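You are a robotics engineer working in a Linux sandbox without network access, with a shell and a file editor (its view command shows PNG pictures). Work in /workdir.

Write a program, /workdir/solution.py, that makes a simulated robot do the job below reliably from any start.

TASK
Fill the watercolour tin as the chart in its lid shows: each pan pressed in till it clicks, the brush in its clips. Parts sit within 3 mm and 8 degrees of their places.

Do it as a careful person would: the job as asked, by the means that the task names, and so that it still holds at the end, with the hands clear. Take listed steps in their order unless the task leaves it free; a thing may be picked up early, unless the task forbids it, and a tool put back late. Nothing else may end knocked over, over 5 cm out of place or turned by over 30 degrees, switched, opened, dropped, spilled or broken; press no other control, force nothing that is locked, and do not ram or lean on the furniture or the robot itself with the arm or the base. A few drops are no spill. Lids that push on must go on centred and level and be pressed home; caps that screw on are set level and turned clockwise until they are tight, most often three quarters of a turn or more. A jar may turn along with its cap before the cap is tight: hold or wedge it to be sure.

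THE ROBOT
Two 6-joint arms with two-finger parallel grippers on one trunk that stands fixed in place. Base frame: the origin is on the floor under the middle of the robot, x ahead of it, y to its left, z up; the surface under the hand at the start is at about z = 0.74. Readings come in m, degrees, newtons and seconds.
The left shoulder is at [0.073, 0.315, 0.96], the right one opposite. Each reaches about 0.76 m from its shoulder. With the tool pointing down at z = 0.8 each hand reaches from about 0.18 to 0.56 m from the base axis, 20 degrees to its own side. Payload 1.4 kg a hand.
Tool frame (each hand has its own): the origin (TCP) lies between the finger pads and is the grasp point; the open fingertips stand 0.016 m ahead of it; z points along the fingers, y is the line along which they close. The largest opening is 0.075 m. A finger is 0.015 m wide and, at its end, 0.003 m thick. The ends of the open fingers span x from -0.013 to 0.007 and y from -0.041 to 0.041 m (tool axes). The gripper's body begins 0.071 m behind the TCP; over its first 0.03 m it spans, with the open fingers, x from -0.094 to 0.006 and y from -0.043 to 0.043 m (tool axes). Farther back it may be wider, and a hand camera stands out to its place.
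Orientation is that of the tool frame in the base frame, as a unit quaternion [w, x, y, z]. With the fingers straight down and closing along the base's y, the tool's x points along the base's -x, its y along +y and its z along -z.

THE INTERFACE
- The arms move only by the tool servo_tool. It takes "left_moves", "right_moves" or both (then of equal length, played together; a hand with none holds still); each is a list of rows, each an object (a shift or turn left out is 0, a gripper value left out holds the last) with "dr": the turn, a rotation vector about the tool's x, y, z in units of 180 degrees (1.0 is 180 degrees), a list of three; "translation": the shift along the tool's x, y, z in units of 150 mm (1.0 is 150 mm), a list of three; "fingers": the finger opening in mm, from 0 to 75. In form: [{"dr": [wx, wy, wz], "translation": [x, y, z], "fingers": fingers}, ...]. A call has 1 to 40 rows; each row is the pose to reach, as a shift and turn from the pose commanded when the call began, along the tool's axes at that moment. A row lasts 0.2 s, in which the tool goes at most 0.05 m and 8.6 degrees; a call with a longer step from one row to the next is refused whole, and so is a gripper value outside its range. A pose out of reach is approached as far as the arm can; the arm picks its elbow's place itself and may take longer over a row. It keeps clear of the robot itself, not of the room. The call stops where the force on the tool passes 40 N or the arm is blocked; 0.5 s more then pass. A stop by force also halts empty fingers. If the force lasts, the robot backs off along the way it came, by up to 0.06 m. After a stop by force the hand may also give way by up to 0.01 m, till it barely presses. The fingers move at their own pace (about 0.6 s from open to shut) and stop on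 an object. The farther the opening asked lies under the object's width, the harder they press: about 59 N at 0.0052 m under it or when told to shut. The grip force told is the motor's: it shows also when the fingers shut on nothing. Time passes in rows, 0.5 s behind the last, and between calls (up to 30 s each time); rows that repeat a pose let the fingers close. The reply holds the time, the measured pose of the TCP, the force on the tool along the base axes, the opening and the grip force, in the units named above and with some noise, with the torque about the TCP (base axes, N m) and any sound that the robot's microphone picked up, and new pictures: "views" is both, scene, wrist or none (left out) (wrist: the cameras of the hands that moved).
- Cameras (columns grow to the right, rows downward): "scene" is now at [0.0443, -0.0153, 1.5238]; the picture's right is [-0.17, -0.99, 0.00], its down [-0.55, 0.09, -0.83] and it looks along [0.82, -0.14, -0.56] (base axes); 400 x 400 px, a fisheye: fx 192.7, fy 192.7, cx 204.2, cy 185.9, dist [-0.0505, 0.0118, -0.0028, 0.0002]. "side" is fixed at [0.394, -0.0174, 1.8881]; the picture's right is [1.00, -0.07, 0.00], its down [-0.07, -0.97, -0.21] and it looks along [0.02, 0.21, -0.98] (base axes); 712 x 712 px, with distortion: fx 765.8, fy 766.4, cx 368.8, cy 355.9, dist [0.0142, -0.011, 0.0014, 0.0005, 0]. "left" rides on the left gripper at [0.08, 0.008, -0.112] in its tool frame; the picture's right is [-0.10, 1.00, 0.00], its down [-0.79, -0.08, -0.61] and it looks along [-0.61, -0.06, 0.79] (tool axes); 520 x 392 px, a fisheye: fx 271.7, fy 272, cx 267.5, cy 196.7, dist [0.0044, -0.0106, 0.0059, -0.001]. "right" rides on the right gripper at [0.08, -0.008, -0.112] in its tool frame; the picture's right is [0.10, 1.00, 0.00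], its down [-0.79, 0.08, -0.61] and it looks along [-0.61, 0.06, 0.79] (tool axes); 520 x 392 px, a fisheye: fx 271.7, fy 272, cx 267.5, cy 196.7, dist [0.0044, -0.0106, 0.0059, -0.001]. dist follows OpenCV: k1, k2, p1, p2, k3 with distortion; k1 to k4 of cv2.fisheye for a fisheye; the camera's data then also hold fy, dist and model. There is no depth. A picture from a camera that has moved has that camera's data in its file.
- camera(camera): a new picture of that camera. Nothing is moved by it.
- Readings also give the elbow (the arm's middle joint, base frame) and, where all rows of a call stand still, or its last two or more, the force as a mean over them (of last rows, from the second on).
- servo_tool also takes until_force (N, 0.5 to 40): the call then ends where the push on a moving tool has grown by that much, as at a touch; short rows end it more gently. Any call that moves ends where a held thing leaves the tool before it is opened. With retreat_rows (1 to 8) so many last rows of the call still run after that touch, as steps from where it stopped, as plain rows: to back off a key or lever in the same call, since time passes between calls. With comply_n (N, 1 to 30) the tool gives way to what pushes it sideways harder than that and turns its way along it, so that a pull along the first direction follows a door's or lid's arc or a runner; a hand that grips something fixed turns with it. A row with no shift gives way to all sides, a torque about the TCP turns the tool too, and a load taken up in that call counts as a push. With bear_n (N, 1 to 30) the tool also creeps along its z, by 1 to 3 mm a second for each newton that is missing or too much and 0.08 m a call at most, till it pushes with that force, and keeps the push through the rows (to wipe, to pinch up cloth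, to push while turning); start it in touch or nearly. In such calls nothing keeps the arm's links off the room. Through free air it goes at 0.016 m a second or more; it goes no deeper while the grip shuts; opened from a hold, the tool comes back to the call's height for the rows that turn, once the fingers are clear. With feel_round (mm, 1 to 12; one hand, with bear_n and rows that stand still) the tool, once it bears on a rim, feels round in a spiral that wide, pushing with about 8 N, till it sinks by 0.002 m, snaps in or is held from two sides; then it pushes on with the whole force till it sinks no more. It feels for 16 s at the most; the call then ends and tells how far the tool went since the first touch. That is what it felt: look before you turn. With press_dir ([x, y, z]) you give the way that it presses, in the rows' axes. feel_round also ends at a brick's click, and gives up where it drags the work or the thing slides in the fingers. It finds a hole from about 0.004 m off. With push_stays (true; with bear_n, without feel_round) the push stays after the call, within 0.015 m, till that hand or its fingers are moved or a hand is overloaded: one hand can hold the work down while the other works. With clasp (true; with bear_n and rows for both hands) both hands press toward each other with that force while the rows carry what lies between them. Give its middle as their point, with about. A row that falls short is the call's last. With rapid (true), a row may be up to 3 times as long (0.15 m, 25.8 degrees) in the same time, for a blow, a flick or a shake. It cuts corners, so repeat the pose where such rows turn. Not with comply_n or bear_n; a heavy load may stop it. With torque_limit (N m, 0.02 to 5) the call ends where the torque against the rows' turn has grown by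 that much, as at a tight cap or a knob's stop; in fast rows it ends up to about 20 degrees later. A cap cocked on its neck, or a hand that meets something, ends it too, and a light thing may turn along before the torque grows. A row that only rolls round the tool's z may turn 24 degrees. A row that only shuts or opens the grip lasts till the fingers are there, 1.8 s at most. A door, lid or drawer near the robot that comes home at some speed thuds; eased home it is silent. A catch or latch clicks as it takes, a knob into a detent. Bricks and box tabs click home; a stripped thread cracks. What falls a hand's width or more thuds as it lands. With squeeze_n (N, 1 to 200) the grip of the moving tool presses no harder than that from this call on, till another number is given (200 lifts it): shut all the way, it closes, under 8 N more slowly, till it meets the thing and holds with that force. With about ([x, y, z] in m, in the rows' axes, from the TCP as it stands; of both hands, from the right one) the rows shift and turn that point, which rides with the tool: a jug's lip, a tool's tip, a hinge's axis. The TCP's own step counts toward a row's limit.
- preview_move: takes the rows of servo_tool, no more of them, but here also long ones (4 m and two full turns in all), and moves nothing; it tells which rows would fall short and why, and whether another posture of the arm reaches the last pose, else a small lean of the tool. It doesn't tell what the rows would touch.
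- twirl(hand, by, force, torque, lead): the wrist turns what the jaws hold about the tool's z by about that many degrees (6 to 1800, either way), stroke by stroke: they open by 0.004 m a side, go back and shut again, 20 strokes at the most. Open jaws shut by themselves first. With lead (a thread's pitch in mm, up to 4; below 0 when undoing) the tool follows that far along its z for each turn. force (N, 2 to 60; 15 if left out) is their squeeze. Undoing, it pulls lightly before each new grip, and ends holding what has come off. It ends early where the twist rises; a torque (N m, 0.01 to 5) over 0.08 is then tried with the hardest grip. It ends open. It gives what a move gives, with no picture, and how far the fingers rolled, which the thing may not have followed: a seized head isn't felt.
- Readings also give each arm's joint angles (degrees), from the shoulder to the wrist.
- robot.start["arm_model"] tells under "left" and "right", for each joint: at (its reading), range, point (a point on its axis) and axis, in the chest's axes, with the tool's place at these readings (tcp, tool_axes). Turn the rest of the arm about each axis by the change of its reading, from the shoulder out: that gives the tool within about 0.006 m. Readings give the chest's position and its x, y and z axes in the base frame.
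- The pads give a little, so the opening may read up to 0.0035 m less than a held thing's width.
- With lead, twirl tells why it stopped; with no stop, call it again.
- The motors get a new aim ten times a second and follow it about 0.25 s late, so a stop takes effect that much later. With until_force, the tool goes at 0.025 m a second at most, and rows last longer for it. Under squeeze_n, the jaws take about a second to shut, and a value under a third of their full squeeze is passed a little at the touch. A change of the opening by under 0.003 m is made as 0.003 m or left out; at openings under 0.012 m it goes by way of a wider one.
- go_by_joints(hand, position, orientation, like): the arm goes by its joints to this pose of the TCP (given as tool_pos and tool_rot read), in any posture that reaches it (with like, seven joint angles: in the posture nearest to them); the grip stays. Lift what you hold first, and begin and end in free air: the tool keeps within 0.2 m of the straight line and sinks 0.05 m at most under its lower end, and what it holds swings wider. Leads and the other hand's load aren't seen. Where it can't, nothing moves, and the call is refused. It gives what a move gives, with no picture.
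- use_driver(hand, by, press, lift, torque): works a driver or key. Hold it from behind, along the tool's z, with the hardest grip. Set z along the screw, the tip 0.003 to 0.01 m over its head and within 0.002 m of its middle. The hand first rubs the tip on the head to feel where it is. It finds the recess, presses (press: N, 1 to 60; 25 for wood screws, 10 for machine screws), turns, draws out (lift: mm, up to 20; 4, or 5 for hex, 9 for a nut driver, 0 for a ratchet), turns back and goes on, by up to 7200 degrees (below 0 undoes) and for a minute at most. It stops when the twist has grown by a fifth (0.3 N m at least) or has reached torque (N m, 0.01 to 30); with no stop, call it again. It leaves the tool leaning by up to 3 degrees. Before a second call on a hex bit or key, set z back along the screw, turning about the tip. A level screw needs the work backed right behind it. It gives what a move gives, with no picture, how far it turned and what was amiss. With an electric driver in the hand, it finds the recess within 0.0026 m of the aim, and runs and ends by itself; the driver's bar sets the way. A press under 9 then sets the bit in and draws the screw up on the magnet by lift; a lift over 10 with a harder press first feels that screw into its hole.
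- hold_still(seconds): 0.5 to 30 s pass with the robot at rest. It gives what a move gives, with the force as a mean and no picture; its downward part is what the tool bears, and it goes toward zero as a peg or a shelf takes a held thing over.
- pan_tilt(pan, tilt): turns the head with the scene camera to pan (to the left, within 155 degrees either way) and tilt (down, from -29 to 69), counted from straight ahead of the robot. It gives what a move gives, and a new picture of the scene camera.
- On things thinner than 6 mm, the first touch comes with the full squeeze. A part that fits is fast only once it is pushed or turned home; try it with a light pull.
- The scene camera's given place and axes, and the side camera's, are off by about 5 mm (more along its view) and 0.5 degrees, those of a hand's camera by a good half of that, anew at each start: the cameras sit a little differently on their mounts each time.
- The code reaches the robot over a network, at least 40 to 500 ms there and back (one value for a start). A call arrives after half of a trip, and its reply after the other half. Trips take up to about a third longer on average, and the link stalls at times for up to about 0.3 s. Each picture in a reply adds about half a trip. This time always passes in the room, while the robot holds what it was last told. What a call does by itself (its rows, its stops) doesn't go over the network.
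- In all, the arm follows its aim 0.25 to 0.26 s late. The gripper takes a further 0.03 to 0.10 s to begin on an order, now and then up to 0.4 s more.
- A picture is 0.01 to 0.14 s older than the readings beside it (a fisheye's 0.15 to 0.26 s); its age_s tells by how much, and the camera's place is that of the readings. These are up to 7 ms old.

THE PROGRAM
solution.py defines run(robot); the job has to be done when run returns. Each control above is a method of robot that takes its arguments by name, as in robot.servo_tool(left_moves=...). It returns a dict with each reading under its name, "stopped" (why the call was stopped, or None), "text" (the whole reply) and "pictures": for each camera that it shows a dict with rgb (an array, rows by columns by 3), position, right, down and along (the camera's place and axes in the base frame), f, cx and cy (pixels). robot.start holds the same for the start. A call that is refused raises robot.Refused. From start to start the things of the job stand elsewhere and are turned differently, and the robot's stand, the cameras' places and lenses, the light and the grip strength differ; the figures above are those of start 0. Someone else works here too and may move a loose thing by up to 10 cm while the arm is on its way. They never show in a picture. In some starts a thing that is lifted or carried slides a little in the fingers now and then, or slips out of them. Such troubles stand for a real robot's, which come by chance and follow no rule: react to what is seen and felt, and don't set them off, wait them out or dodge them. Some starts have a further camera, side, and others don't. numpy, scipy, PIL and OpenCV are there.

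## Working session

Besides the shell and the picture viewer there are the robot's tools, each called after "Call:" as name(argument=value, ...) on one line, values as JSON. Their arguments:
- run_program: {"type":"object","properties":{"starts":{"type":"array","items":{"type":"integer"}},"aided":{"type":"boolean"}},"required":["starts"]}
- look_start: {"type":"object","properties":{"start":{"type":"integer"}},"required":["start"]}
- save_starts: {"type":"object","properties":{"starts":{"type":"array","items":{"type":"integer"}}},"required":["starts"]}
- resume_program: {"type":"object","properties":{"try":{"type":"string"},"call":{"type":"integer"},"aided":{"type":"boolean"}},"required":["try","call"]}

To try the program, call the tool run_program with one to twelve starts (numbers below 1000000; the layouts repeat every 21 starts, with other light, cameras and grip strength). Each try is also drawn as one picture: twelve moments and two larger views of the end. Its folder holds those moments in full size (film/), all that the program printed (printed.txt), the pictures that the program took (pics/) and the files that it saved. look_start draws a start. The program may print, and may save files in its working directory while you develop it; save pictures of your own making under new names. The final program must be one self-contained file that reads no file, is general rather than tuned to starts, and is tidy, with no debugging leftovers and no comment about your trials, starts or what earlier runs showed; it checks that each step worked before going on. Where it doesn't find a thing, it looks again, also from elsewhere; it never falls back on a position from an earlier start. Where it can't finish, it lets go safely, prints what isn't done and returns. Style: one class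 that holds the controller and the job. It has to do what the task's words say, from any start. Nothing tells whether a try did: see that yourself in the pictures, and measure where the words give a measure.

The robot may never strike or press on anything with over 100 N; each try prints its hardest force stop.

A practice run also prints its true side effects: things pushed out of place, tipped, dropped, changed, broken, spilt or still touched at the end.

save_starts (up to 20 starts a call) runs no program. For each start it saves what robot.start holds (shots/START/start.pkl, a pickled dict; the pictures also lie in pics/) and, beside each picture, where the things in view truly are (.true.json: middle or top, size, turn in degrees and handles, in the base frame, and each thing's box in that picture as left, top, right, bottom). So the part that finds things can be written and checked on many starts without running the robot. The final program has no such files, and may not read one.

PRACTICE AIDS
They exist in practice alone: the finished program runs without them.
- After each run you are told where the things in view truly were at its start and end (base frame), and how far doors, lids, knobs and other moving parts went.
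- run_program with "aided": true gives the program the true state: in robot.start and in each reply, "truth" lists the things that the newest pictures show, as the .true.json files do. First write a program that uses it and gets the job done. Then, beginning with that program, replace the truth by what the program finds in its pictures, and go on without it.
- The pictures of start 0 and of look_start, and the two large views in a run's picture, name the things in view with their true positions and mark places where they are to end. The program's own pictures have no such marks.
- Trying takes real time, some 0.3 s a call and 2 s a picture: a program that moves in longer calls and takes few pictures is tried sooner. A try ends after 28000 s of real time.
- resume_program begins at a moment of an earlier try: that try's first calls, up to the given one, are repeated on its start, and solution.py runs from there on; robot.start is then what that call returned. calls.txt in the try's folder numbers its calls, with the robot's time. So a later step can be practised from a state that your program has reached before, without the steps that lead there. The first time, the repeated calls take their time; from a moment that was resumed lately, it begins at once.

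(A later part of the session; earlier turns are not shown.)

```bash
cd /workdir; sed -n 1,520p dev/p4.py
```

```text
from p3 import *


# ---------------------------------------------------------------- the job

BRUSH_SLOT = 8
GOALS = np.concatenate([WELLS, [CLIPS]])
PAN_TURNS, BRUSH_TURNS = spin(2, [0, np.pi]), spin(0, [0.0])
PAN_GRASPS = pinches((0, 90), np.arange(-30, 56, 5), 0.001)
DEEP_GRASPS = pinches((0, 90, 180, 270), np.arange(-70, 71, 7), -0.001)
# Grasps that are not square to the thing (turns about the tool's x and z), and what speaks against each.
SKEWS = np.array([(s * a, s * b, 3 + (a + b) / 5) for a, b in ((12, 0), (0, 12), (0, 24), (24, 0)) for s in (-1, 1)])
BRUSH_GRASPS = pinches((0, 180), np.arange(-15, 41, 5), -0.002)
PAN_POKES = pokes((0, 90), np.arange(-20, 31, 5), 0.006)
# Ways of setting a pan down (turns about its x and y), and what speaks against each.
POSTURES = np.array([(0, 0, 0)] + [(s * x, s * y, cost) for s in (-1, 1) for x, y, cost in (
    (20, 0, 1.3), (35, 0, 2.3), (90, 0, 14), (105, 0, 18), (0, 20, 1.3), (0, 35, 2.3), (0, 90, 10), (0, 105, 12), (0, 113, 15))])
TIN_PARTS = ([(shift((0, s * 0.0445, 0.0065)), np.array([0.103, 0.0015, 0.0065])) for s in (-1, 1)]
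             + [(shift((s * 0.1015, 0, 0.0065)), np.array([0.0015, 0.046, 0.0065])) for s in (-1, 1)]
             + [(shift((0, WELL_Y, 0.0045)), np.array([0.089, 0.0175, 0.0045]))])
HAND_BODY = hand_balls(0.04)[hand_balls(0.04)[:, 2] < -0.06]
SIGHT_LINE = np.linspace((0.075, 0, -0.105, 0.012), (0.012, 0, -0.003, 0.012), 8)
ROBOT_BODY = [(shift((0, 0, 0.5)), np.array([0.155, 1, 0.355])), (shift((0, 0, 1)), np.array([0.11, 1, 1]))]
# What is estimated: for each arm six joint offsets and a twist of its base, then the lid's angle, then the tin's x, y and heading.
ARM_STATE, LID_STATE = {"left": slice(0, 12), "right": slice(12, 24)}, 24
ARM_UNITS = np.array([DEG] * 9 + [0.001] * 3)
ARM_MEAN = ARM_UNITS * (0, 0.3, 0.3, 0, 0, 0, 0, -0.45, 0, 0, 0, 1.5)
ARM_SPREAD = ARM_UNITS * (0.55, 0.4, 0.5, 1.8, 1.6, 1.8, 0.3, 0.3, 0.05, 12, 8, 1.5)
ARM_NOISE = np.diag([0.2 * DEG] * 3 + [0.0006] * 3 + [0.1 * DEG]) ** 2


def tin_pose(state):
    return shift(state[..., -3:] * (1, 1, 0) + TABLE * UP) @ spin(2, state[..., -1])


def nearest_turn(pose, turns, other):
    """Of the poses in which a thing looks the same, the one turned most like the other."""
    options = pose @ turns
    return options[(options[:, :3, :3] * other[:3, :3]).sum((1, 2)).argmax()]


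def certainty(costs):
    """By how much the best paint explains a colour better than the next one."""
    return np.diff(np.sort(costs), axis=-1)[..., 0]


def new_pan(pose):
    return SimpleNamespace(half=PAN, turns=PAN_TURNS, pose=pose, sightings=[], past=np.zeros(WHITE), tries=0, flat=False)


def beside(sighting, point):
    """How far the line of sight to a sighting passes by a point."""
    return norm(np.cross(point - place(sighting.pose), unit(place(sighting.pose) - place(sighting.view.pose))))


def squared(grasps):
    """Grasps as they are once the shut fingers have turned the thing square to them and centred it."""
    closing = grasps[:, :3, 1]
    axis = np.sign(closing) * (np.abs(closing) == np.abs(closing).max(1, keepdims=True))
    angle = np.arccos(np.minimum((closing * axis).sum(1, keepdims=True), 1))
    grasps = twist(np.hstack([angle * unit(np.cross(closing, axis)), 0 * axis])) @ grasps
    return frame(grasps[:, :3, :3], place(grasps) * (axis == 0))


def width(thing, grasp):
    return round(2 * thing.half @ np.abs(grasp[:3, 1]), 3)


class Job:
    """Moves the arms, keeps track of the things on the table and fills the tin."""

    def __init__(self, robot):
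        self.robot, self.reply = robot, robot.start
        self.base = {hand: shift(np.add(robot.start["chest position"], at)) for hand, at in SHOULDER.items()}
        self.mount, self.aim, self.drag = dict(CAMERA_MOUNT), {}, {hand: np.zeros(6) for hand in SHOULDER}
        self.state = np.r_[ARM_MEAN, ARM_MEAN, 0, 0, 0, 0]
        self.doubt = np.diag(np.r_[ARM_SPREAD, ARM_SPREAD, 0.1 * DEG, 1, 1, 1]) ** 2
        self.hand, self.load, self.slot, self.pressed, self.failed = None, None, None, None, False
        self.edge, self.cabinet, self.chart = WORK_AREA[1, 0], -1.0, np.zeros((len(WELLS), WHITE))
        self.pans, self.brush, self.rests, self.lookouts, self.misses = [], None, [], [], []
        self.seated, self.clicked = set(), set()
        self.tries, self.pokes = np.zeros(len(GOALS), int), np.zeros(len(GOALS), int)

    # ------------------------------------------------------------ where the arms are

    @property
    def tin(self):
        return tin_pose(self.state)

    @property
    def boxes(self):
        return tin_boxes(self.tin, self.state[LID_STATE])

    def joints(self, hand):
        """The joint angles, sharpened by the tool's position and corrected for the joints' play."""
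        q = (np.delete(self.reply[hand + "_joint angles"], 2) - JOINT_ZERO) * JOINT_SIGN[hand] * DEG
        slopes = jacobian(self.base[hand], q)
        off = self.reply[hand + "_tool_pos"] - place(forward(self.base[hand], q))
        q += slopes.T @ np.linalg.solve(slopes @ slopes.T + np.eye(3) / 16, off)
        return q - PLAY * np.clip((self.aim.get(hand, q) - q) / DEAD_BAND, -1, 1)

    def tool(self, hand, q=None, state=None):
        """Where the tool truly is at joint angles q."""
        x = (self.state if state is None else state)[..., ARM_STATE[hand]]
        q = (self.joints(hand) if q is None else q) + x[..., :6]
        return forward(self.base[hand] @ twist(x[..., 6:]), stretched(q, -shortfall(q, x[..., 9:])))

    def reach(self, hand, poses):
        """The joint angles that truly bring the tool to the poses."""
        x = self.state[ARM_STATE[hand]]
        q = plain = backward(self.base[hand] @ twist(x[6:]), poses)
        for _ in range(4):
            q = stretched(plain, shortfall(q, x[9:]))
        return q - x[:6]

    def learn(self, residuals, noise, gate=np.inf):
        """Improve the estimate of the arms and the tin by one Kalman step, unless the residuals are implausible."""
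        r = residuals(self.state + 1e-6 * np.eye(len(self.state) + 1, len(self.state), -1))
        slopes = (r[1:] - r[0]).T / 1e-6
        weight = np.linalg.inv(slopes @ self.doubt @ slopes.T + noise)
        if r[0] @ weight @ r[0] > gate:
            return False
        gain = self.doubt @ slopes.T @ weight
        self.state = self.state - gain @ r[0]
        self.doubt = self.doubt - gain @ slopes @ self.doubt
        self.doubt = (self.doubt + self.doubt.T) / 2
        return True

    # ------------------------------------------------------------ moving

    def anchor(self, hand):
        """Command the pose that the hand has, so that its aim is known."""
        self.aim[hand] = self.joints(hand)
        pose = forward(self.base[hand], self.aim[hand])
        self.reply = self.robot.go_by_joints(
            hand=hand, position=place(pose).tolist(), like=list(self.reply[hand + "_joint angles"]),
            orientation=np.roll(Rotation.from_matrix(pose[:3, :3]).as_quat(), 1).tolist())

    def play(self, aims, fingers=None, views="none"):
        """Send the working arm through a list of aims for its joints, in rows as short as need be."""
        hand, path = self.hand, [self.aim[self.hand]]
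        for aim in np.clip(aims, JOINT_LOW, JOINT_HIGH):
            poses = forward(self.base[hand], np.linspace(path[-1], aim, 9))
            steps = untwist(inverse(poses[:-1]) @ poses[1:])
            count = int(8 * max(norm(steps[:, 3:]).max() / 0.044, norm(steps[:, :3]).max() / (7.7 * DEG))) + 1
            path += list(np.linspace(path[-1], aim, count + 1)[1:])
        while len(path) > 1:
            part, path = np.array(path[:41]), path[40:]
            poses = forward(self.base[hand], part)
            rows = [{"dr": (x[:3] / np.pi).tolist(), "translation": (x[3:] / 0.15).tolist()}
                    for x in untwist(inverse(poses[0]) @ poses[1:])]
            if fingers is not None:
                rows[0]["fingers"] = float(min(1000 * fingers, 75))
            self.reply = self.robot.servo_tool(**{hand + "_moves": rows}, views=views)
            self.aim[hand] = part[-1]
            self.listen()
            if self.reply["stopped"] or "out of reach" in self.reply["text"]:
                del self.aim[hand]
                self.aim[hand] = self.joints(hand)
                raise RuntimeError(self.reply["stopped"] or "the arm fell short of its pose")

    def listen(self):
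        """A click means that the pan being pressed has gone home, a pop that one near the hand has sprung loose."""
        heard = str(self.reply.get("heard"))
        if self.pressed and ("snap" in heard or "click" in heard):
            self.explain_pop()
            self.seat(self.pressed)
        if "pop" in heard:
            for slot in self.seated - {BRUSH_SLOT}:
                if norm(place(self.tin @ WELLS[slot]) - place(self.tool(self.hand))) < 0.042:
                    self.unseat(slot)

    def grip(self, opening):
        self.play([self.aim[self.hand]], opening)

    def lifted(self, q):
        """The joint angles raised till the hand and its load clear everything on and around the table."""
        balls = hand_balls(0.05)
        lowest = (apply(self.tool(self.hand, q), balls[:, :3])[:, 2] - balls[:, 3]).min()
        return rise(q, max(SAFE_HEIGHT + (0.012 if self.load else 0) - lowest, 0))

    def follow(self, path, fingers=None):
        """Move through joint angles, each joint's aim leading it by as much as it lags."""
        q = self.joints(self.hand)
        lead, aims = self.aim[self.hand] - q, []
        for before, after in zip([q] + path, path):
            lead = np.where(np.abs(after - before) > 0.2 * DEG, np.choose(after > before, usual_lag(after)), lead)
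            aims.append(after + lead)
        self.play(aims + aims[-1:], fingers)

    def climb(self, q):
        """The way from joint angles straight up to a safe height."""
        return list(np.linspace(q, self.lifted(q), 5))

    def travel(self, q, fingers=None):
        """Go up, across and straight down to joint angles; the fingers move only once the hand is up."""
        up, down = self.climb(self.joints(self.hand)), self.climb(q)[::-1]
        across = [self.lifted(between) for between in np.linspace(up[-1], down[0], 6)[1:-1]]
        if np.abs(up[-1] - up[0]).max() > DEG:
            self.follow(up[1:])
        self.follow((across if np.abs(up[-1] - down[0]).max() > 3 * DEG else []) + down, fingers)

    def use(self, hand):
        """Make this the working hand, after putting the other one out of the way."""
        if self.hand not in (hand, None):
            self.travel(np.array([42 if self.hand == "left" else -42, 5, 12, -17, 0, 0]) * DEG)
        if hand not in (self.hand, None):
            self.anchor(hand)
        self.hand = hand

    def lead(self, q, forwards, share=1.0):
        """How far the aims must lead the joints to turn them one way, or a share of that."""
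        lag = usual_lag(q)
        return lag.mean(0) + share * (np.choose(forwards, lag) + self.drag[self.hand] * (forwards == (RUN_UP > 0)) - lag.mean(0))

    def holding(self):
        """The aims, eased so that no joint is about to slip."""
        q = self.joints(self.hand)
        return np.clip(self.aim[self.hand], q + self.lead(q, False, 0.55), q + self.lead(q, True, 0.55))

    def settle(self, goal):
        """Move the joints finely. Those of the wrist stick and slip, so they always end with the same short run."""
        q = self.joints(self.hand)
        moving, start = np.abs(goal - q) > FINEST_STEP, goal - RUN_UP
        first, last = start > q, np.where(RUN_UP, RUN_UP > 0, goal > q)
        there, end = start + self.lead(q, first), goal + self.lead(q, last)
        count = min(3 + int(np.abs(start - q)[moving].max(initial=0) / (0.5 * DEG)), 12)
        aims = [*np.linspace(q + self.lead(q, first, 0.7), there, count), there,
                *np.linspace(start + self.lead(q, last), end, 5), end, end, goal + self.lead(q, last, 0.55)]
        self.play(np.where(moving, aims, self.holding()))
        missed = np.clip(goal - self.joints(self.hand), -0.4 * DEG, 0.4 * DEG)
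        self.drag[self.hand] += 0.25 * moving * (RUN_UP != 0) * (missed - 0.3 * self.drag[self.hand])

    def sunk(self, q, held, level):
        """The joint angles with the shoulder alone turned till a frame that rides with the tool is at a level."""
        q = q.copy()
        for _ in range(2):
            heights = (self.tool(self.hand, q + np.outer((0, 1e-4), np.eye(6)[1])) @ held)[:, 2, 3]
            q[1] += (level - heights[0]) * 1e-4 / (heights[1] - heights[0])
        return q

    def line_up(self, target, held, hover, slack):
        """Hover over the target so that a frame that rides with the tool is centred on it after sinking 4 mm.

        The swing and the elbow cannot be set finely, so the other joints make up for their small errors.
        """
        hand, fine = self.hand, [1, 3, 4, 5]
        gate = shift((hover - 0.004) * UP) @ target
        ideal = self.reach(hand, gate @ inverse(held))
        if leeway(ideal) < -DEG:
            raise RuntimeError("the place has gone out of reach")

        def errors(q):
            poses = self.tool(hand, q) @ held
            return np.concatenate([place(poses) - place(gate), untwist(poses @ inverse(gate))[..., 2:3]], -1)

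        for attempt in range(8):
            if self.slot in self.seated:
                return
            q = self.joints(hand)
            miss = errors(self.sunk(q, held, gate[2, 3]))
            if norm(miss * (1, 1, 0, 0.03)) < slack * (1 + attempt / 8) and abs(errors(q)[2] - 0.0045) < 0.0015 + slack:
                return
            goal = np.where(np.abs(ideal - q) > DEG * np.array([0.45, 0, 1.8 / np.cos(q[2] - 14 * DEG), 0, 0, 0]), ideal, q)
            for _ in range(3):
                near = errors(goal + np.vstack([np.zeros(6), 1e-5 * np.eye(6)[fine]]))
                goal[fine] -= np.linalg.solve((near[1:] - near[0]).T / 1e-5, near[0])
            self.settle(self.sunk(goal, held, gate[2, 3] + 0.0045))

    def sink(self, target, held):
        """Lower a frame that rides with the tool to the target's level, by the shoulder alone."""
        shoulder = np.arange(6) == 1
        for attempt in range(5):
            q, aim = self.joints(self.hand), self.aim[self.hand]
            way = self.sunk(q, held, target[2, 3] + 0.0005) - q
            if way[1] < (0.17 if attempt else 0.08) * DEG or self.slot in self.seated:
                return
            start, end = aim if attempt else q + self.lead(q, True, 0.7), q + way + self.lead(q, True)
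            aims = np.linspace(start, np.maximum(end, start + 0.17 * DEG), 3 + min(int(way[1] / (0.1 * DEG)), 10))
            self.play(np.where(shoulder, [*aims, aims[-1]], self.holding()))

    def press(self, forces):
        """Press straight down, harder and harder till the pan clicks, and ease off."""
        rest, q = self.aim[self.hand], self.joints(self.hand)
        push = -jacobian(self.base[self.hand], q)[2] / STIFFNESS
        most = ((10.3 * DEG - (rest - q) * np.sign(push)) / (np.abs(push) + 1e-9)).min()
        for force in np.unique(np.minimum(forces, most)):
            if self.slot not in self.seated:
                self.play(np.linspace(self.aim[self.hand], rest + force * push, 5)[[1, 2, 3, 4, 4]])
        self.play(np.linspace(self.aim[self.hand], self.joints(self.hand), 7)[1:])

    # ------------------------------------------------------------ looking

    def view(self):
        """A picture from the working hand, with the hand and its load masked."""
        hand = self.hand
        self.play([self.aim[hand]], views="wrist")
        view = make_view(self.reply["pictures"][hand], self.tool(hand) @ self.mount[hand])
        view.gap = self.reply[hand + "_finger_gap"]
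        cover_hand(view, self.mount[hand], view.gap)
        classify(view)
        if self.load:
            self.check_load()
            self.track_load(view)
        return view

    def head_view(self):
        self.reply = self.robot.pan_tilt(pan=0, tilt=62)
        picture = self.reply["pictures"]["scene"]
        axes = Rotation.from_matrix(np.array([picture["right"], picture["down"], picture["along"]]).T)
        view = make_view(picture, frame(axes.as_matrix(), picture["position"]))
        classify(view)
        return view

    def look_at(self, point, roll=0.0, lean=0):
        """A view of a point from a safe height, the hand leaning outwards and rolling only as far as it must."""
        point = np.array([point[0], point[1], TABLE + 0.01])
        away = point - place(self.base[self.hand])
        rolls, leans = grid([np.clip(roll / DEG, -105, 105), 0, 50, -50, 100, -100], np.arange(lean, 66, 3)).T * DEG
        poses = (shift(point) @ spin(2, np.arctan2(away[1], away[0])) @ spin(1, -leans) @ spin(2, rolls)
                 @ DOWN @ shift(np.outer(-0.14 / np.cos(leans), UP)))
        q = self.reach(self.hand, poses)
        fine = (leeway(q) > 6 * DEG) & (clearance(poses, hand_balls(0.075), ROBOT_BODY).min(1) > 0.02)
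        if not fine.any():
            raise RuntimeError("there is no way to look at that place")
        lid, half = self.boxes[1]
        blocked = hidden(point, place(poses @ self.mount[self.hand]), [(lid, half + 0.008)])
        best = np.where(fine, leans + 0.2 * np.abs(rolls - roll) + blocked, np.inf).argmin()
        self.travel(self.lifted(q[best]), None if self.load else 0.075)
        return self.view()

    def find_mount(self):
        """Measure where the working hand's camera sits, from its view of the fingers against the table."""
        side, best = 1 if self.hand == "left" else -1, 0.5
        for spot in ((0.36, 0.36 * side), (0.36, 0.22 * side), (0.42, 0.42 * side)):
            views = [self.look_at(spot, lean=10)]
            self.play([self.aim[self.hand]] * 4, 0.02)
            mount, share = fit_mount(views + [self.view()], CAMERA_MOUNT[self.hand])
            if share > best:
                self.mount[self.hand], best = mount, share
            if share > 0.75:
                return

    def loosen_tin(self, distance, pose=None):
        """Allow for the tin having moved about this far, or having gone to a new pose."""
        self.doubt[-4:, -4:] += np.diag([min(3 * distance, 0.03) * self.tries.any(), distance, distance, 10 * distance]) ** 2
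        if pose is not None:
            self.state[-3:] = pose[0, 3], pose[1, 3], np.arctan2(pose[1, 0], pose[0, 0])

    def see_tin(self, view, search=False):
        """The tin's pose as the view has it, or None. What the view shows also calibrates the arm and reads the chart."""
        fit = track_tin(view, self.tin, self.state[LID_STATE])
        if search or (fit.shown > 110 and not fit.good):
            fits = [fit] + [track_tin(view, guess, self.state[LID_STATE]) for guess in search_tin(view, self.edge)]
            fit = max(fits, key=lambda fit: fit.count * fit.sure)
        if not fit.good or (search and not fit.sure):
            return None
        hand, q, seen = self.hand, self.joints(self.hand), inverse(view.pose) @ fit.pose
        noise = 4 * np.linalg.inv(fit.stiffness) + ARM_NOISE

        def residuals(state):
            off = untwist(inverse(self.tool(hand, q, state) @ self.mount[hand] @ seen) @ tin_pose(state))
            return np.concatenate([off, state[..., LID_STATE, None] - fit.lid], -1)

        if not self.learn(residuals, noise, 27):
            if not fit.sure or not (search or fit.count > 90 or self.in_tin(place(self.tool(hand))[None])[0]):
                return None
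            self.loosen_tin(0.03, fit.pose)
            if not self.learn(residuals, noise, 50):
                self.doubt[ARM_STATE[hand], ARM_STATE[hand]] += np.diag(0.2 * ARM_SPREAD) ** 2
                return None
        view.pose = self.tool(hand) @ self.mount[hand]
        tin = self.tin @ twist(-ARM_NOISE[:6] @ np.linalg.solve(noise, residuals(self.state)))
        if unit(place(view.pose) - place(tin @ CARD)) @ (tin @ CARD)[:3, 2] > 0.3 and not self.tries.any():
            self.chart += paint_costs(view, tin @ SQUARES)
        return tin

    def find_tin(self):
        """Look for the tin around its last place, then wherever the head sees something like it."""
        for choice, roll in ((None, 0), (0, 60), (None, -60), (1, 0), (2, 0), (0, 0), (None, 90), (None, -90)):
            if choice is not None:
                self.use_head(choice)
            if self.see_tin(self.look_at(place(self.tin), roll * DEG), True) is not None:
                return
        raise RuntimeError("the tin is not to be found")

    def use_head(self, choice=0):
        """Get the hands out of the way and look for the tin and the table's far edge with the head."""
        hand = self.hand
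        self.use(None)
        view = self.head_view()
        self.edge = far_edge(view)
        self.cabinet = cabinet_end(view, self.edge)
        self.loosen_tin(0.03, search_tin(view, self.edge)[choice])
        self.use(hand)

    def on_table(self, points):
        return (points[:, 0] > self.edge - 0.42) & (points[:, 0] < self.edge) & (np.abs(points[:, 1]) < 0.48)

    def in_tin(self, points):
        return (np.abs(apply(inverse(self.tin), points)[:, :2]) < (0.104, 0.047)).all(1)

    def masked(self, view, inside):
        """A copy of the view for finding things inside the tin or beside it, with the rest of the tin masked."""
        view, (tray, lid) = copy(view), self.boxes
        view.free, view.ground, view.sought, view.wells = view.free.copy(), WOOD, range(WOOD), []
        cover_boxes(view, [lid] + (self.seated_boxes() if inside else [tray]))
        if inside:
            empty = [slot for slot in range(len(WELLS)) if slot not in self.seated]
            view.ground, view.sought = WHITE, [self.colours()[slot] for slot in empty if self.tries[slot]]
            view.wells = shift(0.001 * UP) @ self.tin @ WELLS[empty]
        return view

    def seated_boxes(self):
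        return [(self.tin @ GOALS[slot], BRUSH if slot == BRUSH_SLOT else PAN) for slot in self.seated]

    def take_stock(self, view, around=None):
        """Note the pans and the brush that the view shows, or just those around a point, and forget what has gone."""
        def wanted(points):
            return self.on_table(points) & (True if around is None else norm(points - around) < 0.13)

        self.see_tin(view)
        table, tray = self.masked(view, False), self.masked(view, True)
        fit = find_brush(tray, wanted) if BRUSH_SLOT not in self.seated else None
        if fit:
            self.note_brush(fit.pose, norm(place(fit.pose) - place(view.pose)))
        brush = [(self.brush.pose, BRUSH)] if self.brush else []
        cover_boxes(table, brush)
        cover_boxes(tray, brush + [(self.tin @ pose, half) for pose, half in TIN_PARTS[:4]])
        sightings = find_pans(table, lambda points: wanted(points) & ~self.in_tin(points))
        sightings += find_pans(tray, lambda points: wanted(points) & self.in_tin(points))
        unseen = [pan for pan in self.pans if pan is not self.load]
        for sighting in sightings:
            same = [pan for pan in unseen if beside(sighting, place(pan.pose)) < 0.011
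                    and norm(place(pan.pose) - place(sighting.pose)) < 0.025]
            if not same:
                same = [new_pan(sighting.pose)]
                self.pans += same
            unseen = [pan for pan in unseen if pan is not same[0]]
            self.note(same[0], sighting)
        for pan in unseen:
            if wanted(place(pan.pose)[None])[0] and norm(place(pan.pose) - place(view.pose)) < 0.31:
                twin = any(norm(place(pan.pose) - place(other.pose)) < 0.014 for other in self.pans if other is not pan)
                if twin or not self.measure(pan, view):
                    self.forget(pan)

    def note_brush(self, pose, distance):
        """Keep the closest sighting of the brush, and where the rests are if it lies on them."""
        if not self.brush or distance < self.brush.distance or norm(place(pose) - place(self.brush.pose)) > 0.02:
            self.brush = SimpleNamespace(half=BRUSH, turns=BRUSH_TURNS, pose=pose, distance=distance, tries=0)
            if not self.tries[BRUSH_SLOT] and pose[2, 3] > TABLE + 0.016:
                self.rests = [(pose @ shift((x, 0, -0.01)), np.array([0.004, 0.009, 0.01])) for x in (-0.033, 0.033)]

    def note(self, pan, sighting):
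        """Add a sighting to what is known of a pan, which rests at one of a few levels."""
        if pan.flat and resting(sighting.pose)[2] > DEG:
            sighting = judge_pans(sighting.view, refit_pan(sighting.view, resting(sighting.pose)[0])[None])[0]
        pan.sightings = pan.sightings[-6:] + [sighting]
        pose, sightings = fuse(pan.sightings)
        pan.pose, pan.colour = nearest_turn(pose, PAN_TURNS, pan.pose), pan.past + sum(s.colour for s in sightings)
        eye = place(sighting.view.pose)
        line = unit(place(sightings[-1].pose) - eye)
        point = eye + line * (line @ (place(pose) - eye))
        bottom, tilted = underside(frame(pose[:3, :3], point)), resting(pose)[2] > DEG
        if self.in_tin(point[None])[0]:
            on_others = any(norm(place(other) - point) < 0.022 for other, _ in self.seated_boxes())
            level = np.clip(bottom, 0.005 if tilted else 0.006, 0.017 if on_others else 0.006 if tilted else 0.008)
        else:
            level = min(0, BOARD, key=lambda level: abs(level - bottom) + pan.flat * level)
        pan.pose[:3, 3] = point + (0.7 if tilted else 0.9) * line * (level - bottom) / line[2]
        for slot in set(range(len(WELLS))) - self.seated:
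            if self.in_well(pan, slot):
                well = nearest_turn(self.tin @ WELLS[slot], PAN_TURNS, pan.pose)
                limit = np.array([0, 0, 5 * DEG, 0.0015, 0.0015, 0])
                pan.pose = shift(0.002 * UP) @ well @ twist(np.clip(untwist(inverse(well) @ pan.pose), -limit, limit))

    def forget(self, thing):
        self.pans = [pan for pan in self.pans if pan is not thing]
        if thing is self.brush:
            self.brush = None

    def measure(self, thing, view, confirmed=False):
        """Bring a thing's pose up to date from a close view, unless that is blocked. Tells whether it is still there."""
        at = place(thing.pose)
        inside = self.in_tin(at[None])[0]
        view = self.masked(view, inside)
        if in_sight(view, project(view, apply(thing.pose, CORNERS * thing.half * 0.7))).mean() < 0.5:
            return True
        if thing is self.brush:
            fit = refit_brush(view, thing.pose)
            if fit.sides > 25:
                thing.pose = fit.pose
            return fit.sides > 12
        starts = [thing.pose]
        if thing.sightings and not inside and not thing.flat:
            line = at - place(thing.sightings[-1].view.pose)
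            starts = [shift(line * (level - underside(thing.pose)) / line[2]) @ thing.pose for level in (0, BOARD)]
        sightings = [judge_pans(view, refit_pan(view, start, lift=0.0003)[None])[0] for start in starts]
        if confirmed or certainty(thing.colour) > 2.5:
            sightings = [s for s in sightings if s.straight > 0.35 and s.misfit < 0.45]
        else:
            sightings = [s for s in sightings if is_pan(s)]
        sightings += find_pans(view, lambda points: norm(points - at) < 0.02)
        sightings = [s for s in sightings if beside(s, at) < 0.012 and s.colour[thing.colour.argmin()] < 5]
        if not sightings:
            return False
        costs = [s.cost + 0.3 * (turn_between(s.pose, thing.pose) > 15 * DEG)
                 for s in judge_pans(view, np.array([s.pose for s in sightings]))]
        sighting = sightings[np.argmin(costs)]
        sighting.colour *= 0.4
        self.note(thing, sighting)
        return True

    def lose(self, thing, near, why):
        """Give up what is known of a thing, so that it is looked for anew."""
        self.forget(thing)
        self.plan_search(near)
        raise RuntimeError(why)

    def check_load(self):
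```

```bash
cd /workdir; sed -n 520,1001p dev/p4.py
```

```text
    def check_load(self):
        """Make sure that the fingers still hold their load; if it has turned in them, it needs another grasp."""
        load, gap = self.load, self.reply[self.hand + "_finger_gap"]
        if gap < 0.004:
            self.load = None
            self.misses.append(load.tool)
            self.lose(load, place(self.tool(self.hand)), "the fingers do not hold the thing")
        load.precise &= abs(gap + 0.0015 - width(load, inverse(load.held))) < 0.0035

    def track_load(self, view):
        """See how the load sits in the fingers, and mask it."""
        load, tool = self.load, self.tool(self.hand)
        guess, across = tool @ load.grasped, np.abs(load.grasped[1, :3]) > 0.7
        spread = np.r_[np.where(across, 0.03 if load is self.brush else 0.01, 0.004), np.where(across, 0.0004, 0.0012)]
        if load is self.brush:
            fit = track_brush(view, guess, spread * (0.01, 0.7, 1, 3, 1, 0.7))
            if fit.sides > 9:
                load.held = inverse(tool) @ fit.pose
        elif unit(place(view.pose) - place(guess)) @ guess[:3, 2] > 0.25:
            fit = track_paint(view, guess, load.colour.argmin(), spread)
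            if fit.count > 7:
                load.held = inverse(tool) @ fit.pose
        cover(view, apply(inverse(view.pose) @ tool @ load.held, CORNERS * (load.half + 0.002)), 1)

    # ------------------------------------------------------------ planning

    def obstacles(self, but):
        """Everything that the hand must not touch on its way to a thing, as boxes."""
        room = [(shift((0.5, 0, TABLE - 0.103)), np.array([1, 1, 0.1])),
                (shift((self.edge + 0.195, self.cabinet + 1, 0)), np.array([0.2, 1, CABINET_TOP]))]
        tin = [(self.tin @ pose, half) for pose, half in TIN_PARTS] + self.boxes[1:]
        loose = [(thing.pose, thing.half) for thing in self.pans + [self.brush] if thing and thing is not but]
        return ROBOT_BODY + room + tin + self.seated_boxes() + self.rests + loose

    def rate(self, hand, thing, poses, grasps, extra=0.0, pressing=False):
        """The cost of each grasp (last axis) at each pose of a thing: the lower, the more room and the better the view."""
        tools = poses[..., None, :, :] @ grasps
        q = self.reach(hand, tools)
        slant = np.arccos(np.clip(tools[..., 2, :3] @ (0.55, 0, -0.835), -1, 1)) / DEG
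        cost = extra + 3 * np.exp(-np.abs(leeway(q)) / (5 * DEG)) + 3 * np.exp((JOINT_LOW[2] - q[..., 2]) / (10 * DEG))
        lowest = tools[..., 2, 3] + (tools[..., 2, :3] @ HAND_BODY[:, :3].T - HAND_BODY[:, 3]).min(-1)
        fine = (leeway(q) > 3 * DEG) & (lowest > TABLE + 0.003) & (np.abs(tools[..., 2, 1]) < 0.45)
        cost = np.where(fine, cost + (np.maximum(slant - 35, 0) / 20) ** 2 + 8 * tools[..., 2, 1] ** 2, np.inf)
        cost[cost > np.sort(cost, None)[:300][-1]] = np.inf
        boxes, lid = self.obstacles(thing), self.boxes[1:]
        widths = np.array([width(thing, grasp) for grasp in grasps])
        for size in np.unique(widths):
            these = np.isfinite(cost) & (widths == size)
            balls = hand_balls(size + 0.012)
            path = self.tool(hand, rise(q[these][:, None], np.array([0, 0.012, 0.03, 0.055, 0.085, 0.12])))
            room = clearance(path, balls, boxes).min(1)
            fingers, body = room[:, balls[:, 2] > -0.06].min(1), room[:, balls[:, 2] <= -0.06].min(1)
            body = np.minimum(body, clearance(path, balls, lid).min((1, 2)))
            cost[these] += np.where((fingers > -0.001) & (body > 0.001),
                                    3 * np.exp(-fingers / 0.002) + 8 * np.exp(-body / 0.005), np.inf)
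            if pressing:
                shut = clearance(shift(-0.003 * UP) @ path[:, 0], hand_balls(size - 0.002), self.seated_boxes())
                cost[these] += np.exp(-shut.min(1) / 0.0015)
        these = np.isfinite(cost)
        above = self.tool(hand, rise(q[these][:, None], np.array([0.008, 0.03])))
        cost[these] += 2.5 * (clearance(above, SIGHT_LINE, lid).min(2) < 0).sum(1)
        if pressing:
            lead = -18 * jacobian(self.base[hand], q[these])[:, 2] / STIFFNESS
            free = clearance(forward(self.base[hand], q[these] + lead), hand_balls(0.03), ROBOT_BODY).min(1) > 0
            cost[these] += np.where(free, norm(lead[:, 3:] / (6 * DEG)) ** 2 + (lead[:, 1] / (7 * DEG)) ** 4, np.inf)
        return cost

    def handy(self, thing):
        """Whether a thing lies so plainly that it can be gripped precisely enough to go straight to its slot."""
        return thing is self.brush or (thing.pose[2, 2] > np.cos(DEG) and not self.in_tin(place(thing.pose)[None])[0])

    def grasps(self, thing, plain, skewed=False):
        """The grasps for a thing, in its own frame, and what speaks against each."""
        if thing is self.brush:
            grasps, extra = BRUSH_GRASPS, np.zeros(len(BRUSH_GRASPS))
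        elif plain or self.in_tin(place(thing.pose)[None])[0] and thing.pose[2, 2] > 0.9:
            grasps, extra = PAN_GRASPS, 3 * np.abs(PAN_GRASPS[:, 0, 1])
        else:
            axis = np.abs(thing.pose[2, :3]).argmax()
            up, across = np.eye(3)[axis] * np.sign(thing.pose[2, axis]), np.eye(3)[axis - 1]
            grasps = frame(np.stack([across, np.cross(up, across), up], 1)) @ DEEP_GRASPS
            extra = np.zeros(len(grasps))
        if skewed:
            turns, skews = frame(grasps[:, :3, :3]), spin(0, SKEWS[:, :1] * DEG) @ spin(2, SKEWS[:, 1:2] * DEG)
            return (turns @ skews @ inverse(turns) @ grasps).reshape(-1, 4, 4), (extra + SKEWS[:, 2:]).ravel()
        return grasps, extra

    def stops(self, thing, goal):
        """Poses on the free table where a thing can be set down, and the cost of taking it from each to its goal."""
        spots = grid(self.edge - np.array([0.33, 0.295]), np.arange(-0.3, 0.31, 0.05), [TABLE + thing.half[2]])
        room = clearance(shift(spots + 0.02 * UP), np.zeros((1, 4)), self.obstacles(thing)[4:])[:, 0]
        stops = (shift(spots[room > thing.half.max() + 0.02])[:, None] @ spin(2, np.arange(0, 360, 30) * DEG)).reshape(-1, 4, 4)
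        grasps, extra = self.grasps(thing, True)
        onward = np.full(len(stops), 30.0)
        for hand in self.base:
            put = self.rate(hand, thing, goal @ thing.turns, grasps, extra, True).min(0)
            best = np.argsort(put)[:2]
            onward = np.minimum(onward, self.rate(hand, thing, stops[:, None] @ thing.turns, grasps[best], put[best]).min((1, 2)))
        return stops, onward

    def offers(self, thing):
        """For each hand the grasps of a thing where it lies, with their costs; skewed ones only if there is need."""
        offers = []
        for skewed in (False, True):
            grasps, extra = self.grasps(thing, self.handy(thing), skewed)
            poses = thing.pose @ thing.turns
            for miss in self.misses:
                off = untwist(inverse(miss) @ poses[:, None] @ grasps)
                extra = extra + 4 * np.exp(-(norm(off[..., :3]) / (20 * DEG)) ** 2 - (norm(off[..., 3:]) / 0.03) ** 2)
            for hand in self.base:
                take = self.rate(hand, thing, poses, grasps, extra + 0.3 * (hand != self.hand))
                offers.append((hand, thing.turns[take.argmin(0)] @ grasps, take.min(0), self.handy(thing) and not skewed))
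            if min(take.min() for _, _, take, _ in offers) < 8:
                break
        return offers

    def plan(self, thing):
        """The best hand, grasp and pose to set the thing at: in its slot, or on the table to be taken anew from there.

        If the thing is in the hand already, only the pose is left to choose.
        """
        goal, plans = shift(0.003 * UP) @ self.tin @ GOALS[self.slot], []
        offers = [(self.hand, inverse(thing.held)[None], np.zeros(1), thing.precise)] if self.load else self.offers(thing)

        def consider(hand, grasps, poses, cost, **details):
            *where, which = np.unravel_index(cost.argmin(), cost.shape)
            plans.append(SimpleNamespace(cost=cost.min(), hand=hand, grasp=grasps[which], pose=poses[tuple(where)], **details))

        for hand, grasps, take, precise in offers:
            poses = goal @ thing.turns
            cost = self.rate(hand, thing, poses, squared(grasps), take + 60 * (not precise), True)
            consider(hand, grasps, poses, cost, final=True, precise=precise)
        if min(plan.cost for plan in plans) > 8:
            stops, onward = self.stops(thing, goal)
            postures = POSTURES[:1 if thing is self.brush else None]
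            leans = spin(0, postures[:, 0] * DEG) @ spin(1, postures[:, 1] * DEG)
            leans[:, 2, 3] = np.abs(leans[:, 2, :3]) @ thing.half - thing.half[2] + 0.0015
            poses = stops[:, None, None] @ leans[:, None] @ thing.turns
            for hand, grasps, take, precise in offers if len(stops) else []:
                best = np.argsort(take)[:60]
                extra = 4 + onward[:, None, None, None] + postures[:, 2, None, None] + take[best]
                cost = self.rate(hand, thing, poses, squared(grasps[best]), extra)
                consider(hand, grasps[best], poses, cost, final=False, precise=precise)
        plan = min(plans, key=lambda plan: plan.cost)
        if not np.isfinite(plan.cost):
            raise RuntimeError("there is no way to take the thing to its place")
        return plan

    def colours(self):
        """The paint that the chart shows for each well."""
        return linear_sum_assignment(self.chart)[1]

    def assign(self):
        """The loose thing for each slot that is still empty, as far as it is known."""
        colours = list(self.colours())
        left = [paint for paint in range(WHITE) if paint not in [colours[slot] for slot in self.seated - {BRUSH_SLOT}]]
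        costs = np.array([pan.colour - pan.colour.min() for pan in self.pans]).reshape(-1, WHITE)
        merits = np.array([3 + 0.2 * min(certainty(pan.colour), 25) - 0.2 * pan.tries for pan in self.pans])
        gains = merits[:, None] - costs[:, left] + 0.1 * np.isin(left, colours)
        pairs = [(i, left[k]) for i, k in zip(*linear_sum_assignment(np.maximum(gains, 0), True)) if gains[i, k] > 0]
        known = [paint for i, paint in pairs if certainty(costs[i]) > 2.5]
        no_doubt = not self.lookouts or all(paint in known or paint in colours for paint in left)
        things = {colours.index(paint): self.pans[i] for i, paint in pairs if paint in colours and (paint in known or no_doubt)}
        if self.brush and BRUSH_SLOT not in self.seated:
            things[BRUSH_SLOT] = self.brush
        return things

    # ------------------------------------------------------------ the steps of the job

    def prepare(self):
        """Calibrate the cameras and the arms on the tin, read its chart and look over the table."""
        for hand in self.base:
            side = 1 if hand == "left" else -1
            reference = backward(self.base[hand], shift((0.44, 0.3 * side, 0.79)) @ DOWN)
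            self.learn(lambda state: place(self.tool(hand, reference, state)) - (0.44, 0.3 * side, 0.792), 0.0025 ** 2 * np.eye(3))
            self.use(hand)
            self.find_mount()
        self.use_head()
        for hand in reversed(self.base):
            self.use(hand)
            self.find_tin()
            for roll, lean, along in ((75, 0, 0.04), (0, 28, 0), (-75, 0, -0.04)):
                self.see_tin(self.look_at(place(self.tin @ shift((along, 0, 0))), roll * DEG, lean))
            for x, y in ((0.1, 0.13), (0.24, 0.13), (0.24, 0.29), (0.1, 0.29)):
                self.take_stock(self.look_at((self.edge - x, y if hand == "left" else -y)))
        for roll, along in grid((-100, -50, 0, 50, 100), (-0.05, 0.05)):
            if np.sort(self.chart, 1)[:, 1].min() > 7:
                break
            self.use("left" if self.tin[1, 3] > 0 else "right")
            self.see_tin(self.look_at(place(self.tin @ shift((along, 0.03, 0))), roll * DEG))
        self.plan_search(place(self.tin))

    def plan_search(self, near):
        """List the places to look at for a missing thing, the nearest first."""
        places = grid(self.edge - np.array([0.08, 0.21, 0.34]), np.arange(-0.4, 0.41, 0.16), (0, 80, -80))
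        self.lookouts = sorted(places, key=lambda at: norm(at[:2] - near[:2]) + 0.15 * (at[2] != 0))

    def inspect(self, thing):
        """Look at a thing again, from where it would be taken. Gives the thing for the slot, or None if that is full."""
        hand, grasps, take, _ = min(self.offers(thing), key=lambda offer: offer[2].min())
        roll = self.reach(hand, thing.pose @ grasps[take.argmin()])[5]
        if not np.isfinite(take.min()):
            hand, roll = "left" if thing.pose[1, 3] > 0 else "right", (self.tries[self.slot] % 3 - 1) * 70 * DEG
        self.use(hand)
        view = self.look_at(place(thing.pose), roll)
        if thing is self.brush and self.tries[BRUSH_SLOT] > 1 and self.in_clips(view):
            return self.seat(thing)
        self.take_stock(view, place(thing.pose))
        found = self.assign().get(self.slot)
        if not found or norm(place(found.pose) - place(thing.pose)) > 0.05:
            raise RuntimeError("the thing is not where it was, or has another colour")
        return found

    def handle(self, thing):
        """Do with the thing for the present slot what its state calls for."""
        thing.tries += 1
        if thing is not self.brush and self.in_well(thing, self.slot):
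            if self.pokes[self.slot] < 1 + (self.slot in self.clicked):
                return self.poke(thing)
            if self.slot in self.clicked:
                return self.seat(thing)
        thing = self.inspect(thing)
        if thing:
            self.fetch(thing)

    def approach(self, thing, plan):
        """Bring the open fingers down around a thing, measuring it on the way. Tells whether the plan has held good."""
        self.use(plan.hand)
        planned, held = thing.pose, inverse(plan.grasp)
        self.travel(rise(self.reach(self.hand, planned @ plan.grasp), 0.035), width(thing, plan.grasp) + 0.012)
        above = np.abs(planned[2, :3]) @ thing.half + planned[2, 3] - apply(planned @ plan.grasp, [0.016 * UP])[0, 2]
        for hover, slack, confirmed in ((min(above, 0.018) + 0.006, 0.002, False), (0.004, 0.001, True)):
            if not self.measure(thing, self.view(), confirmed):
                self.lose(thing, place(planned), "the thing is not where it was")
            change = untwist(inverse(planned) @ thing.pose)
            if norm(change[:3]) > 12 * DEG or norm(change[3:]) > 0.012 or leeway(self.reach(self.hand, thing.pose @ plan.grasp)) < 0:
                return False
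            self.line_up(thing.pose, held, hover, slack)
        for attempt in range(2):
            if attempt:
                self.line_up(thing.pose, held, 0.004, 0.001)
            self.sink(thing.pose, held)
            height = (self.tool(self.hand) @ held)[2, 3] - thing.pose[2, 3]
            thing.precise = plan.precise and self.handy(thing) and -0.002 < height < 0.003
            if -0.002 < height < 0.003:
                break
        if height > 0.005:
            self.misses.append(thing.pose @ plan.grasp)
        return height <= 0.005

    def fetch(self, thing):
        """Take a thing into the fingers."""
        for _ in range(3):
            plan = self.plan(thing)
            if self.approach(thing, plan):
                break
        else:
            raise RuntimeError("the thing lies otherwise than it seemed")
        thing.tool = self.tool(self.hand)
        self.pressed = thing if thing is not self.brush and self.in_well(thing, self.slot) else None
        self.grip(0)
        thing.held = thing.grasped = inverse(squared((inverse(thing.pose) @ thing.tool)[None])[0])
        self.load, self.pressed, thing.attempts, thing.flat, self.pokes[self.slot] = thing, None, 0, False, 0
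        if self.slot in self.seated:
            return self.let_go()
        self.check_load()
        if not (self.in_tin(place(thing.pose)[None])[0] and self.lifts_tin()):
            return self.explain_pop()
        if thing is not self.brush and norm(place(thing.pose) - place(self.tin @ WELLS[self.slot])) < WELL_PITCH / 2:
            self.seat(thing)
        self.let_go()

    def lifts_tin(self):
        """Pull lightly at the load. If it is fast and does not come away from the tin, ease off again."""
        q, tool = self.joints(self.hand), self.tool(self.hand)
        self.follow(list(rise(q, np.linspace(0.003, 0.018, 5))))
        view, spot = self.view(), apply(inverse(self.tin), [place(tool)])
        guesses = self.tin, self.tool(self.hand) @ inverse(tool) @ self.tin
        fit = max((track_tin(view, guess, self.state[LID_STATE]) for guess in guesses), key=lambda fit: fit.score)
        if self.tool(self.hand)[2, 3] - apply(fit.pose if fit.good else self.tin, spot)[0, 2] > 0.005:
            return False
        self.sink(tool, np.eye(4))
        self.loosen_tin(0.003)
        return True

    def deliver(self):
        """Carry the load to its slot and press it home, or set it down on the table for another grasp."""
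        thing = self.load
        thing.attempts += 1
        thing.precise &= thing.attempts < 3
        plan = self.plan(thing)
        view = self.look_at(place(plan.pose), self.reach(self.hand, plan.pose @ plan.grasp)[5])
        self.loosen_tin(0.001)
        if not plan.final:
            self.take_stock(view, place(plan.pose))
        elif self.see_tin(view) is None:
            self.find_tin()
        plan = self.plan(thing)
        self.travel(rise(self.reach(self.hand, plan.pose @ plan.grasp), 0.03))
        if plan.final:
            self.insert(thing, plan.pose)
        else:
            self.line_up(plan.pose, thing.held, 0.008, 0.003)
            self.sink(shift(-0.001 * UP) @ plan.pose, thing.held)
            thing.flat = True
        self.let_go()

    def insert(self, thing, pose):
        """Lower the load into its slot and press on it.

        If it catches on an edge, try a little nearer to the camera and a little farther, as distance is seen least well.
        """
        self.lower(thing, pose, ((0.016, 0.0015), (0.0085, 0.0008), (0.0085, 0.0007)))
        for offset in (-0.002, 0.002, None):
            self.check_load()
            self.press((6, 11) if thing is self.brush else (8, 14, 19))
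            fingers_first = apply(inverse(thing.held), FINGERTIP)[:, 2].min() < -0.001
            if thing is self.brush or self.slot in self.seated or fingers_first or offset is None:
                return
            self.follow(list(rise(self.joints(self.hand), np.array([0.004, 0.008, 0.012]))))
            self.lower(thing, pose, ((0.0085, 0.0008), (0.0085, 0.0007)), offset)

    def lower(self, thing, pose, hovers, offset=0.0):
        """Line the hand up over the slot, looking again at each height, and lower it."""
        self.pressed = None if thing is self.brush else thing
        for hover, slack in hovers:
            tin = self.see_tin(self.view())
            goal = nearest_turn((self.tin if tin is None else tin) @ GOALS[self.slot], thing.turns, pose)
            if norm(place(goal) - place(pose)) > 0.012:
                raise RuntimeError("the tin has moved")
            goal = shift(offset * unit(self.tool(self.hand)[:3, 0] * (1, 1, 0))) @ goal
            self.line_up(goal, thing.held, hover, slack)
        self.sink(goal, thing.held)

    def in_well(self, pan, slot):
        """Whether a pan lies in or on a well."""
        off = untwist(inverse(nearest_turn(self.tin @ WELLS[slot], PAN_TURNS, pan.pose)) @ pan.pose)
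        return norm(off[3:5]) < 0.0065 and abs(off[5]) < 0.008 and norm(off[:2]) < 35 * DEG and abs(off[2]) < 12 * DEG

    def in_clips(self, view):
        """Whether the view shows the brush in its clips, centred and the right way round."""
        tin = self.see_tin(view)
        if tin is None:
            return False
        fit = track_brush(view, tin @ CLIPS, (1e-5, 1e-5, 0.03, 0.01, 0.003, 0.0002))
        return fit.sides > 35 and fit.ends == 2 and np.abs(place(inverse(tin @ CLIPS) @ fit.pose)).max() < 0.0022

    def poke(self, pan):
        """Press a pan that lies in its well home with the fingertips."""
        self.pokes[self.slot] += 1
        poses = self.tin @ WELLS[self.slot] @ PAN_TURNS
        costs = np.array([self.rate(hand, pan, poses, PAN_POKES, 2.0 * (hand != self.hand), True) for hand in self.base])
        which, turn, tool = np.unravel_index(costs.argmin(), costs.shape)
        if not np.isfinite(costs.min()):
            raise RuntimeError("there is no way to press the pan home")
        self.use(list(self.base)[which])
        pan.held = inverse(PAN_POKES[tool])
        self.travel(rise(self.reach(self.hand, poses[turn] @ PAN_POKES[tool]), 0.03), 0.012)
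        self.lower(pan, poses[turn], ((0.012, 0.002), (0.008, 0.0012)))
        self.press((8, 14, 19, 24))
        self.review(pan)

    def seat(self, thing):
        """Count the thing in the present slot as done. Work on a pan may have upset the brush, if that is in."""
        if BRUSH_SLOT in self.seated:
            self.seated.remove(BRUSH_SLOT)
            self.note_brush(self.tin @ CLIPS, np.inf)
        self.seated.add(self.slot)
        self.clicked.add(self.slot)
        self.forget(thing)

    def unseat(self, slot):
        """Count a pan that had clicked home as loose again."""
        self.seated.remove(slot)
        self.pokes[slot] = 0
        pan = new_pan(self.tin @ WELLS[slot])
        pan.colour = pan.past = 8.0 * (np.arange(WHITE) != self.colours()[slot])
        self.pans.append(pan)

    def explain_pop(self):
        """The pan of the present slot has proved loose. If it had clicked before, the pop was not its neighbours'."""
        if self.slot in self.clicked - self.seated - {BRUSH_SLOT}:
            self.clicked.remove(self.slot)
            for slot in self.clicked - self.seated - {BRUSH_SLOT}:
                self.seated.add(slot)
                self.pans = [pan for pan in self.pans if not self.in_well(pan, slot)]

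    def let_go(self):
        """Open the fingers and see how the load lies then."""
        thing, self.load = self.load, None
        thing.pose = resting(self.tool(self.hand) @ thing.held)[0]
        self.grip(self.reply[self.hand + "_finger_gap"] + 0.009)
        self.review(thing)

    def review(self, thing):
        """Measure a thing anew after touching it, unless it has clicked home."""
        self.pressed = None
        if self.slot in self.seated:
            return
        self.plan_search(place(thing.pose))
        if thing is self.brush:
            thing.distance = np.inf
        else:
            thing.sightings, thing.past = [], np.minimum(thing.colour - thing.colour.min(), 8)
        view = self.look_at(place(thing.pose), self.joints(self.hand)[5])
        if thing is self.brush and self.in_clips(view):
            self.seat(thing)
        else:
            self.take_stock(view, place(thing.pose))

    def recover(self):
        """After a failed step: lift the hand, settle its aim and see whether it still has its load."""
        self.pressed = None
        if self.load and self.slot in self.seated:
            self.let_go()
        self.follow(self.climb(self.joints(self.hand)))
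        self.anchor(self.hand)
        if self.load:
            self.check_load()

    def advance(self):
        """Do the next piece of work. Tells whether there was any."""
        empty = [slot for slot in range(len(GOALS)) if slot not in self.seated and self.tries[slot] < 16]
        things = self.assign()
        ready = [slot for slot in empty if slot in things and (slot != BRUSH_SLOT or len(empty) == 1 or not self.lookouts)]

        def urgency(slot):
            at = place(things[slot].pose)
            far_side = at[1] * (1 if self.hand == "right" else -1) > 0
            return self.tries[slot] // 4, slot == BRUSH_SLOT, not self.in_tin(at[None])[0], slot != self.slot, far_side

        if self.load:
            self.deliver()
        elif ready:
            self.slot = min(ready, key=urgency)
            self.tries[self.slot] += 1
            self.plan_search(place(things[self.slot].pose))
            self.handle(things[self.slot])
        elif empty and self.lookouts:
            x, y, roll = self.lookouts.pop(0)
            if abs(y) > 0.1:
                self.use("left" if y > 0 else "right")
            self.take_stock(self.look_at((x, y), roll * DEG))
        else:
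            return False
        return True

    def attempt(self, step, *arguments):
        """Take a step, first recovering if the last one failed. Gives its result, or True if it fails."""
        try:
            if self.failed and self.hand:
                self.recover()
            self.failed = False
            return step(*arguments)
        except (RuntimeError, ValueError, self.robot.Refused) as trouble:
            print("A step failed:", trouble)
            self.failed = True
            return True

    def set_aside(self):
        """Put the load down on the table."""
        if self.load:
            self.load.attempts = 3
            self.deliver()

    def run(self):
        for _ in range(3):
            if not self.attempt(self.prepare):
                break
        for _ in range(0 if self.failed else 150):
            if not self.attempt(self.advance):
                break
        for step in (self.set_aside, lambda: self.use(None)):
            if self.attempt(step):
                self.attempt(step)
        names = [NAMES[paint] + " pan" for paint in self.colours()] + ["brush"]
        missing = [name for slot, name in enumerate(names) if slot not in self.seated]
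        print("Not in place: " + ", ".join(missing) if missing else "The tin is filled.")


def run(robot):
    Job(robot).run()
```

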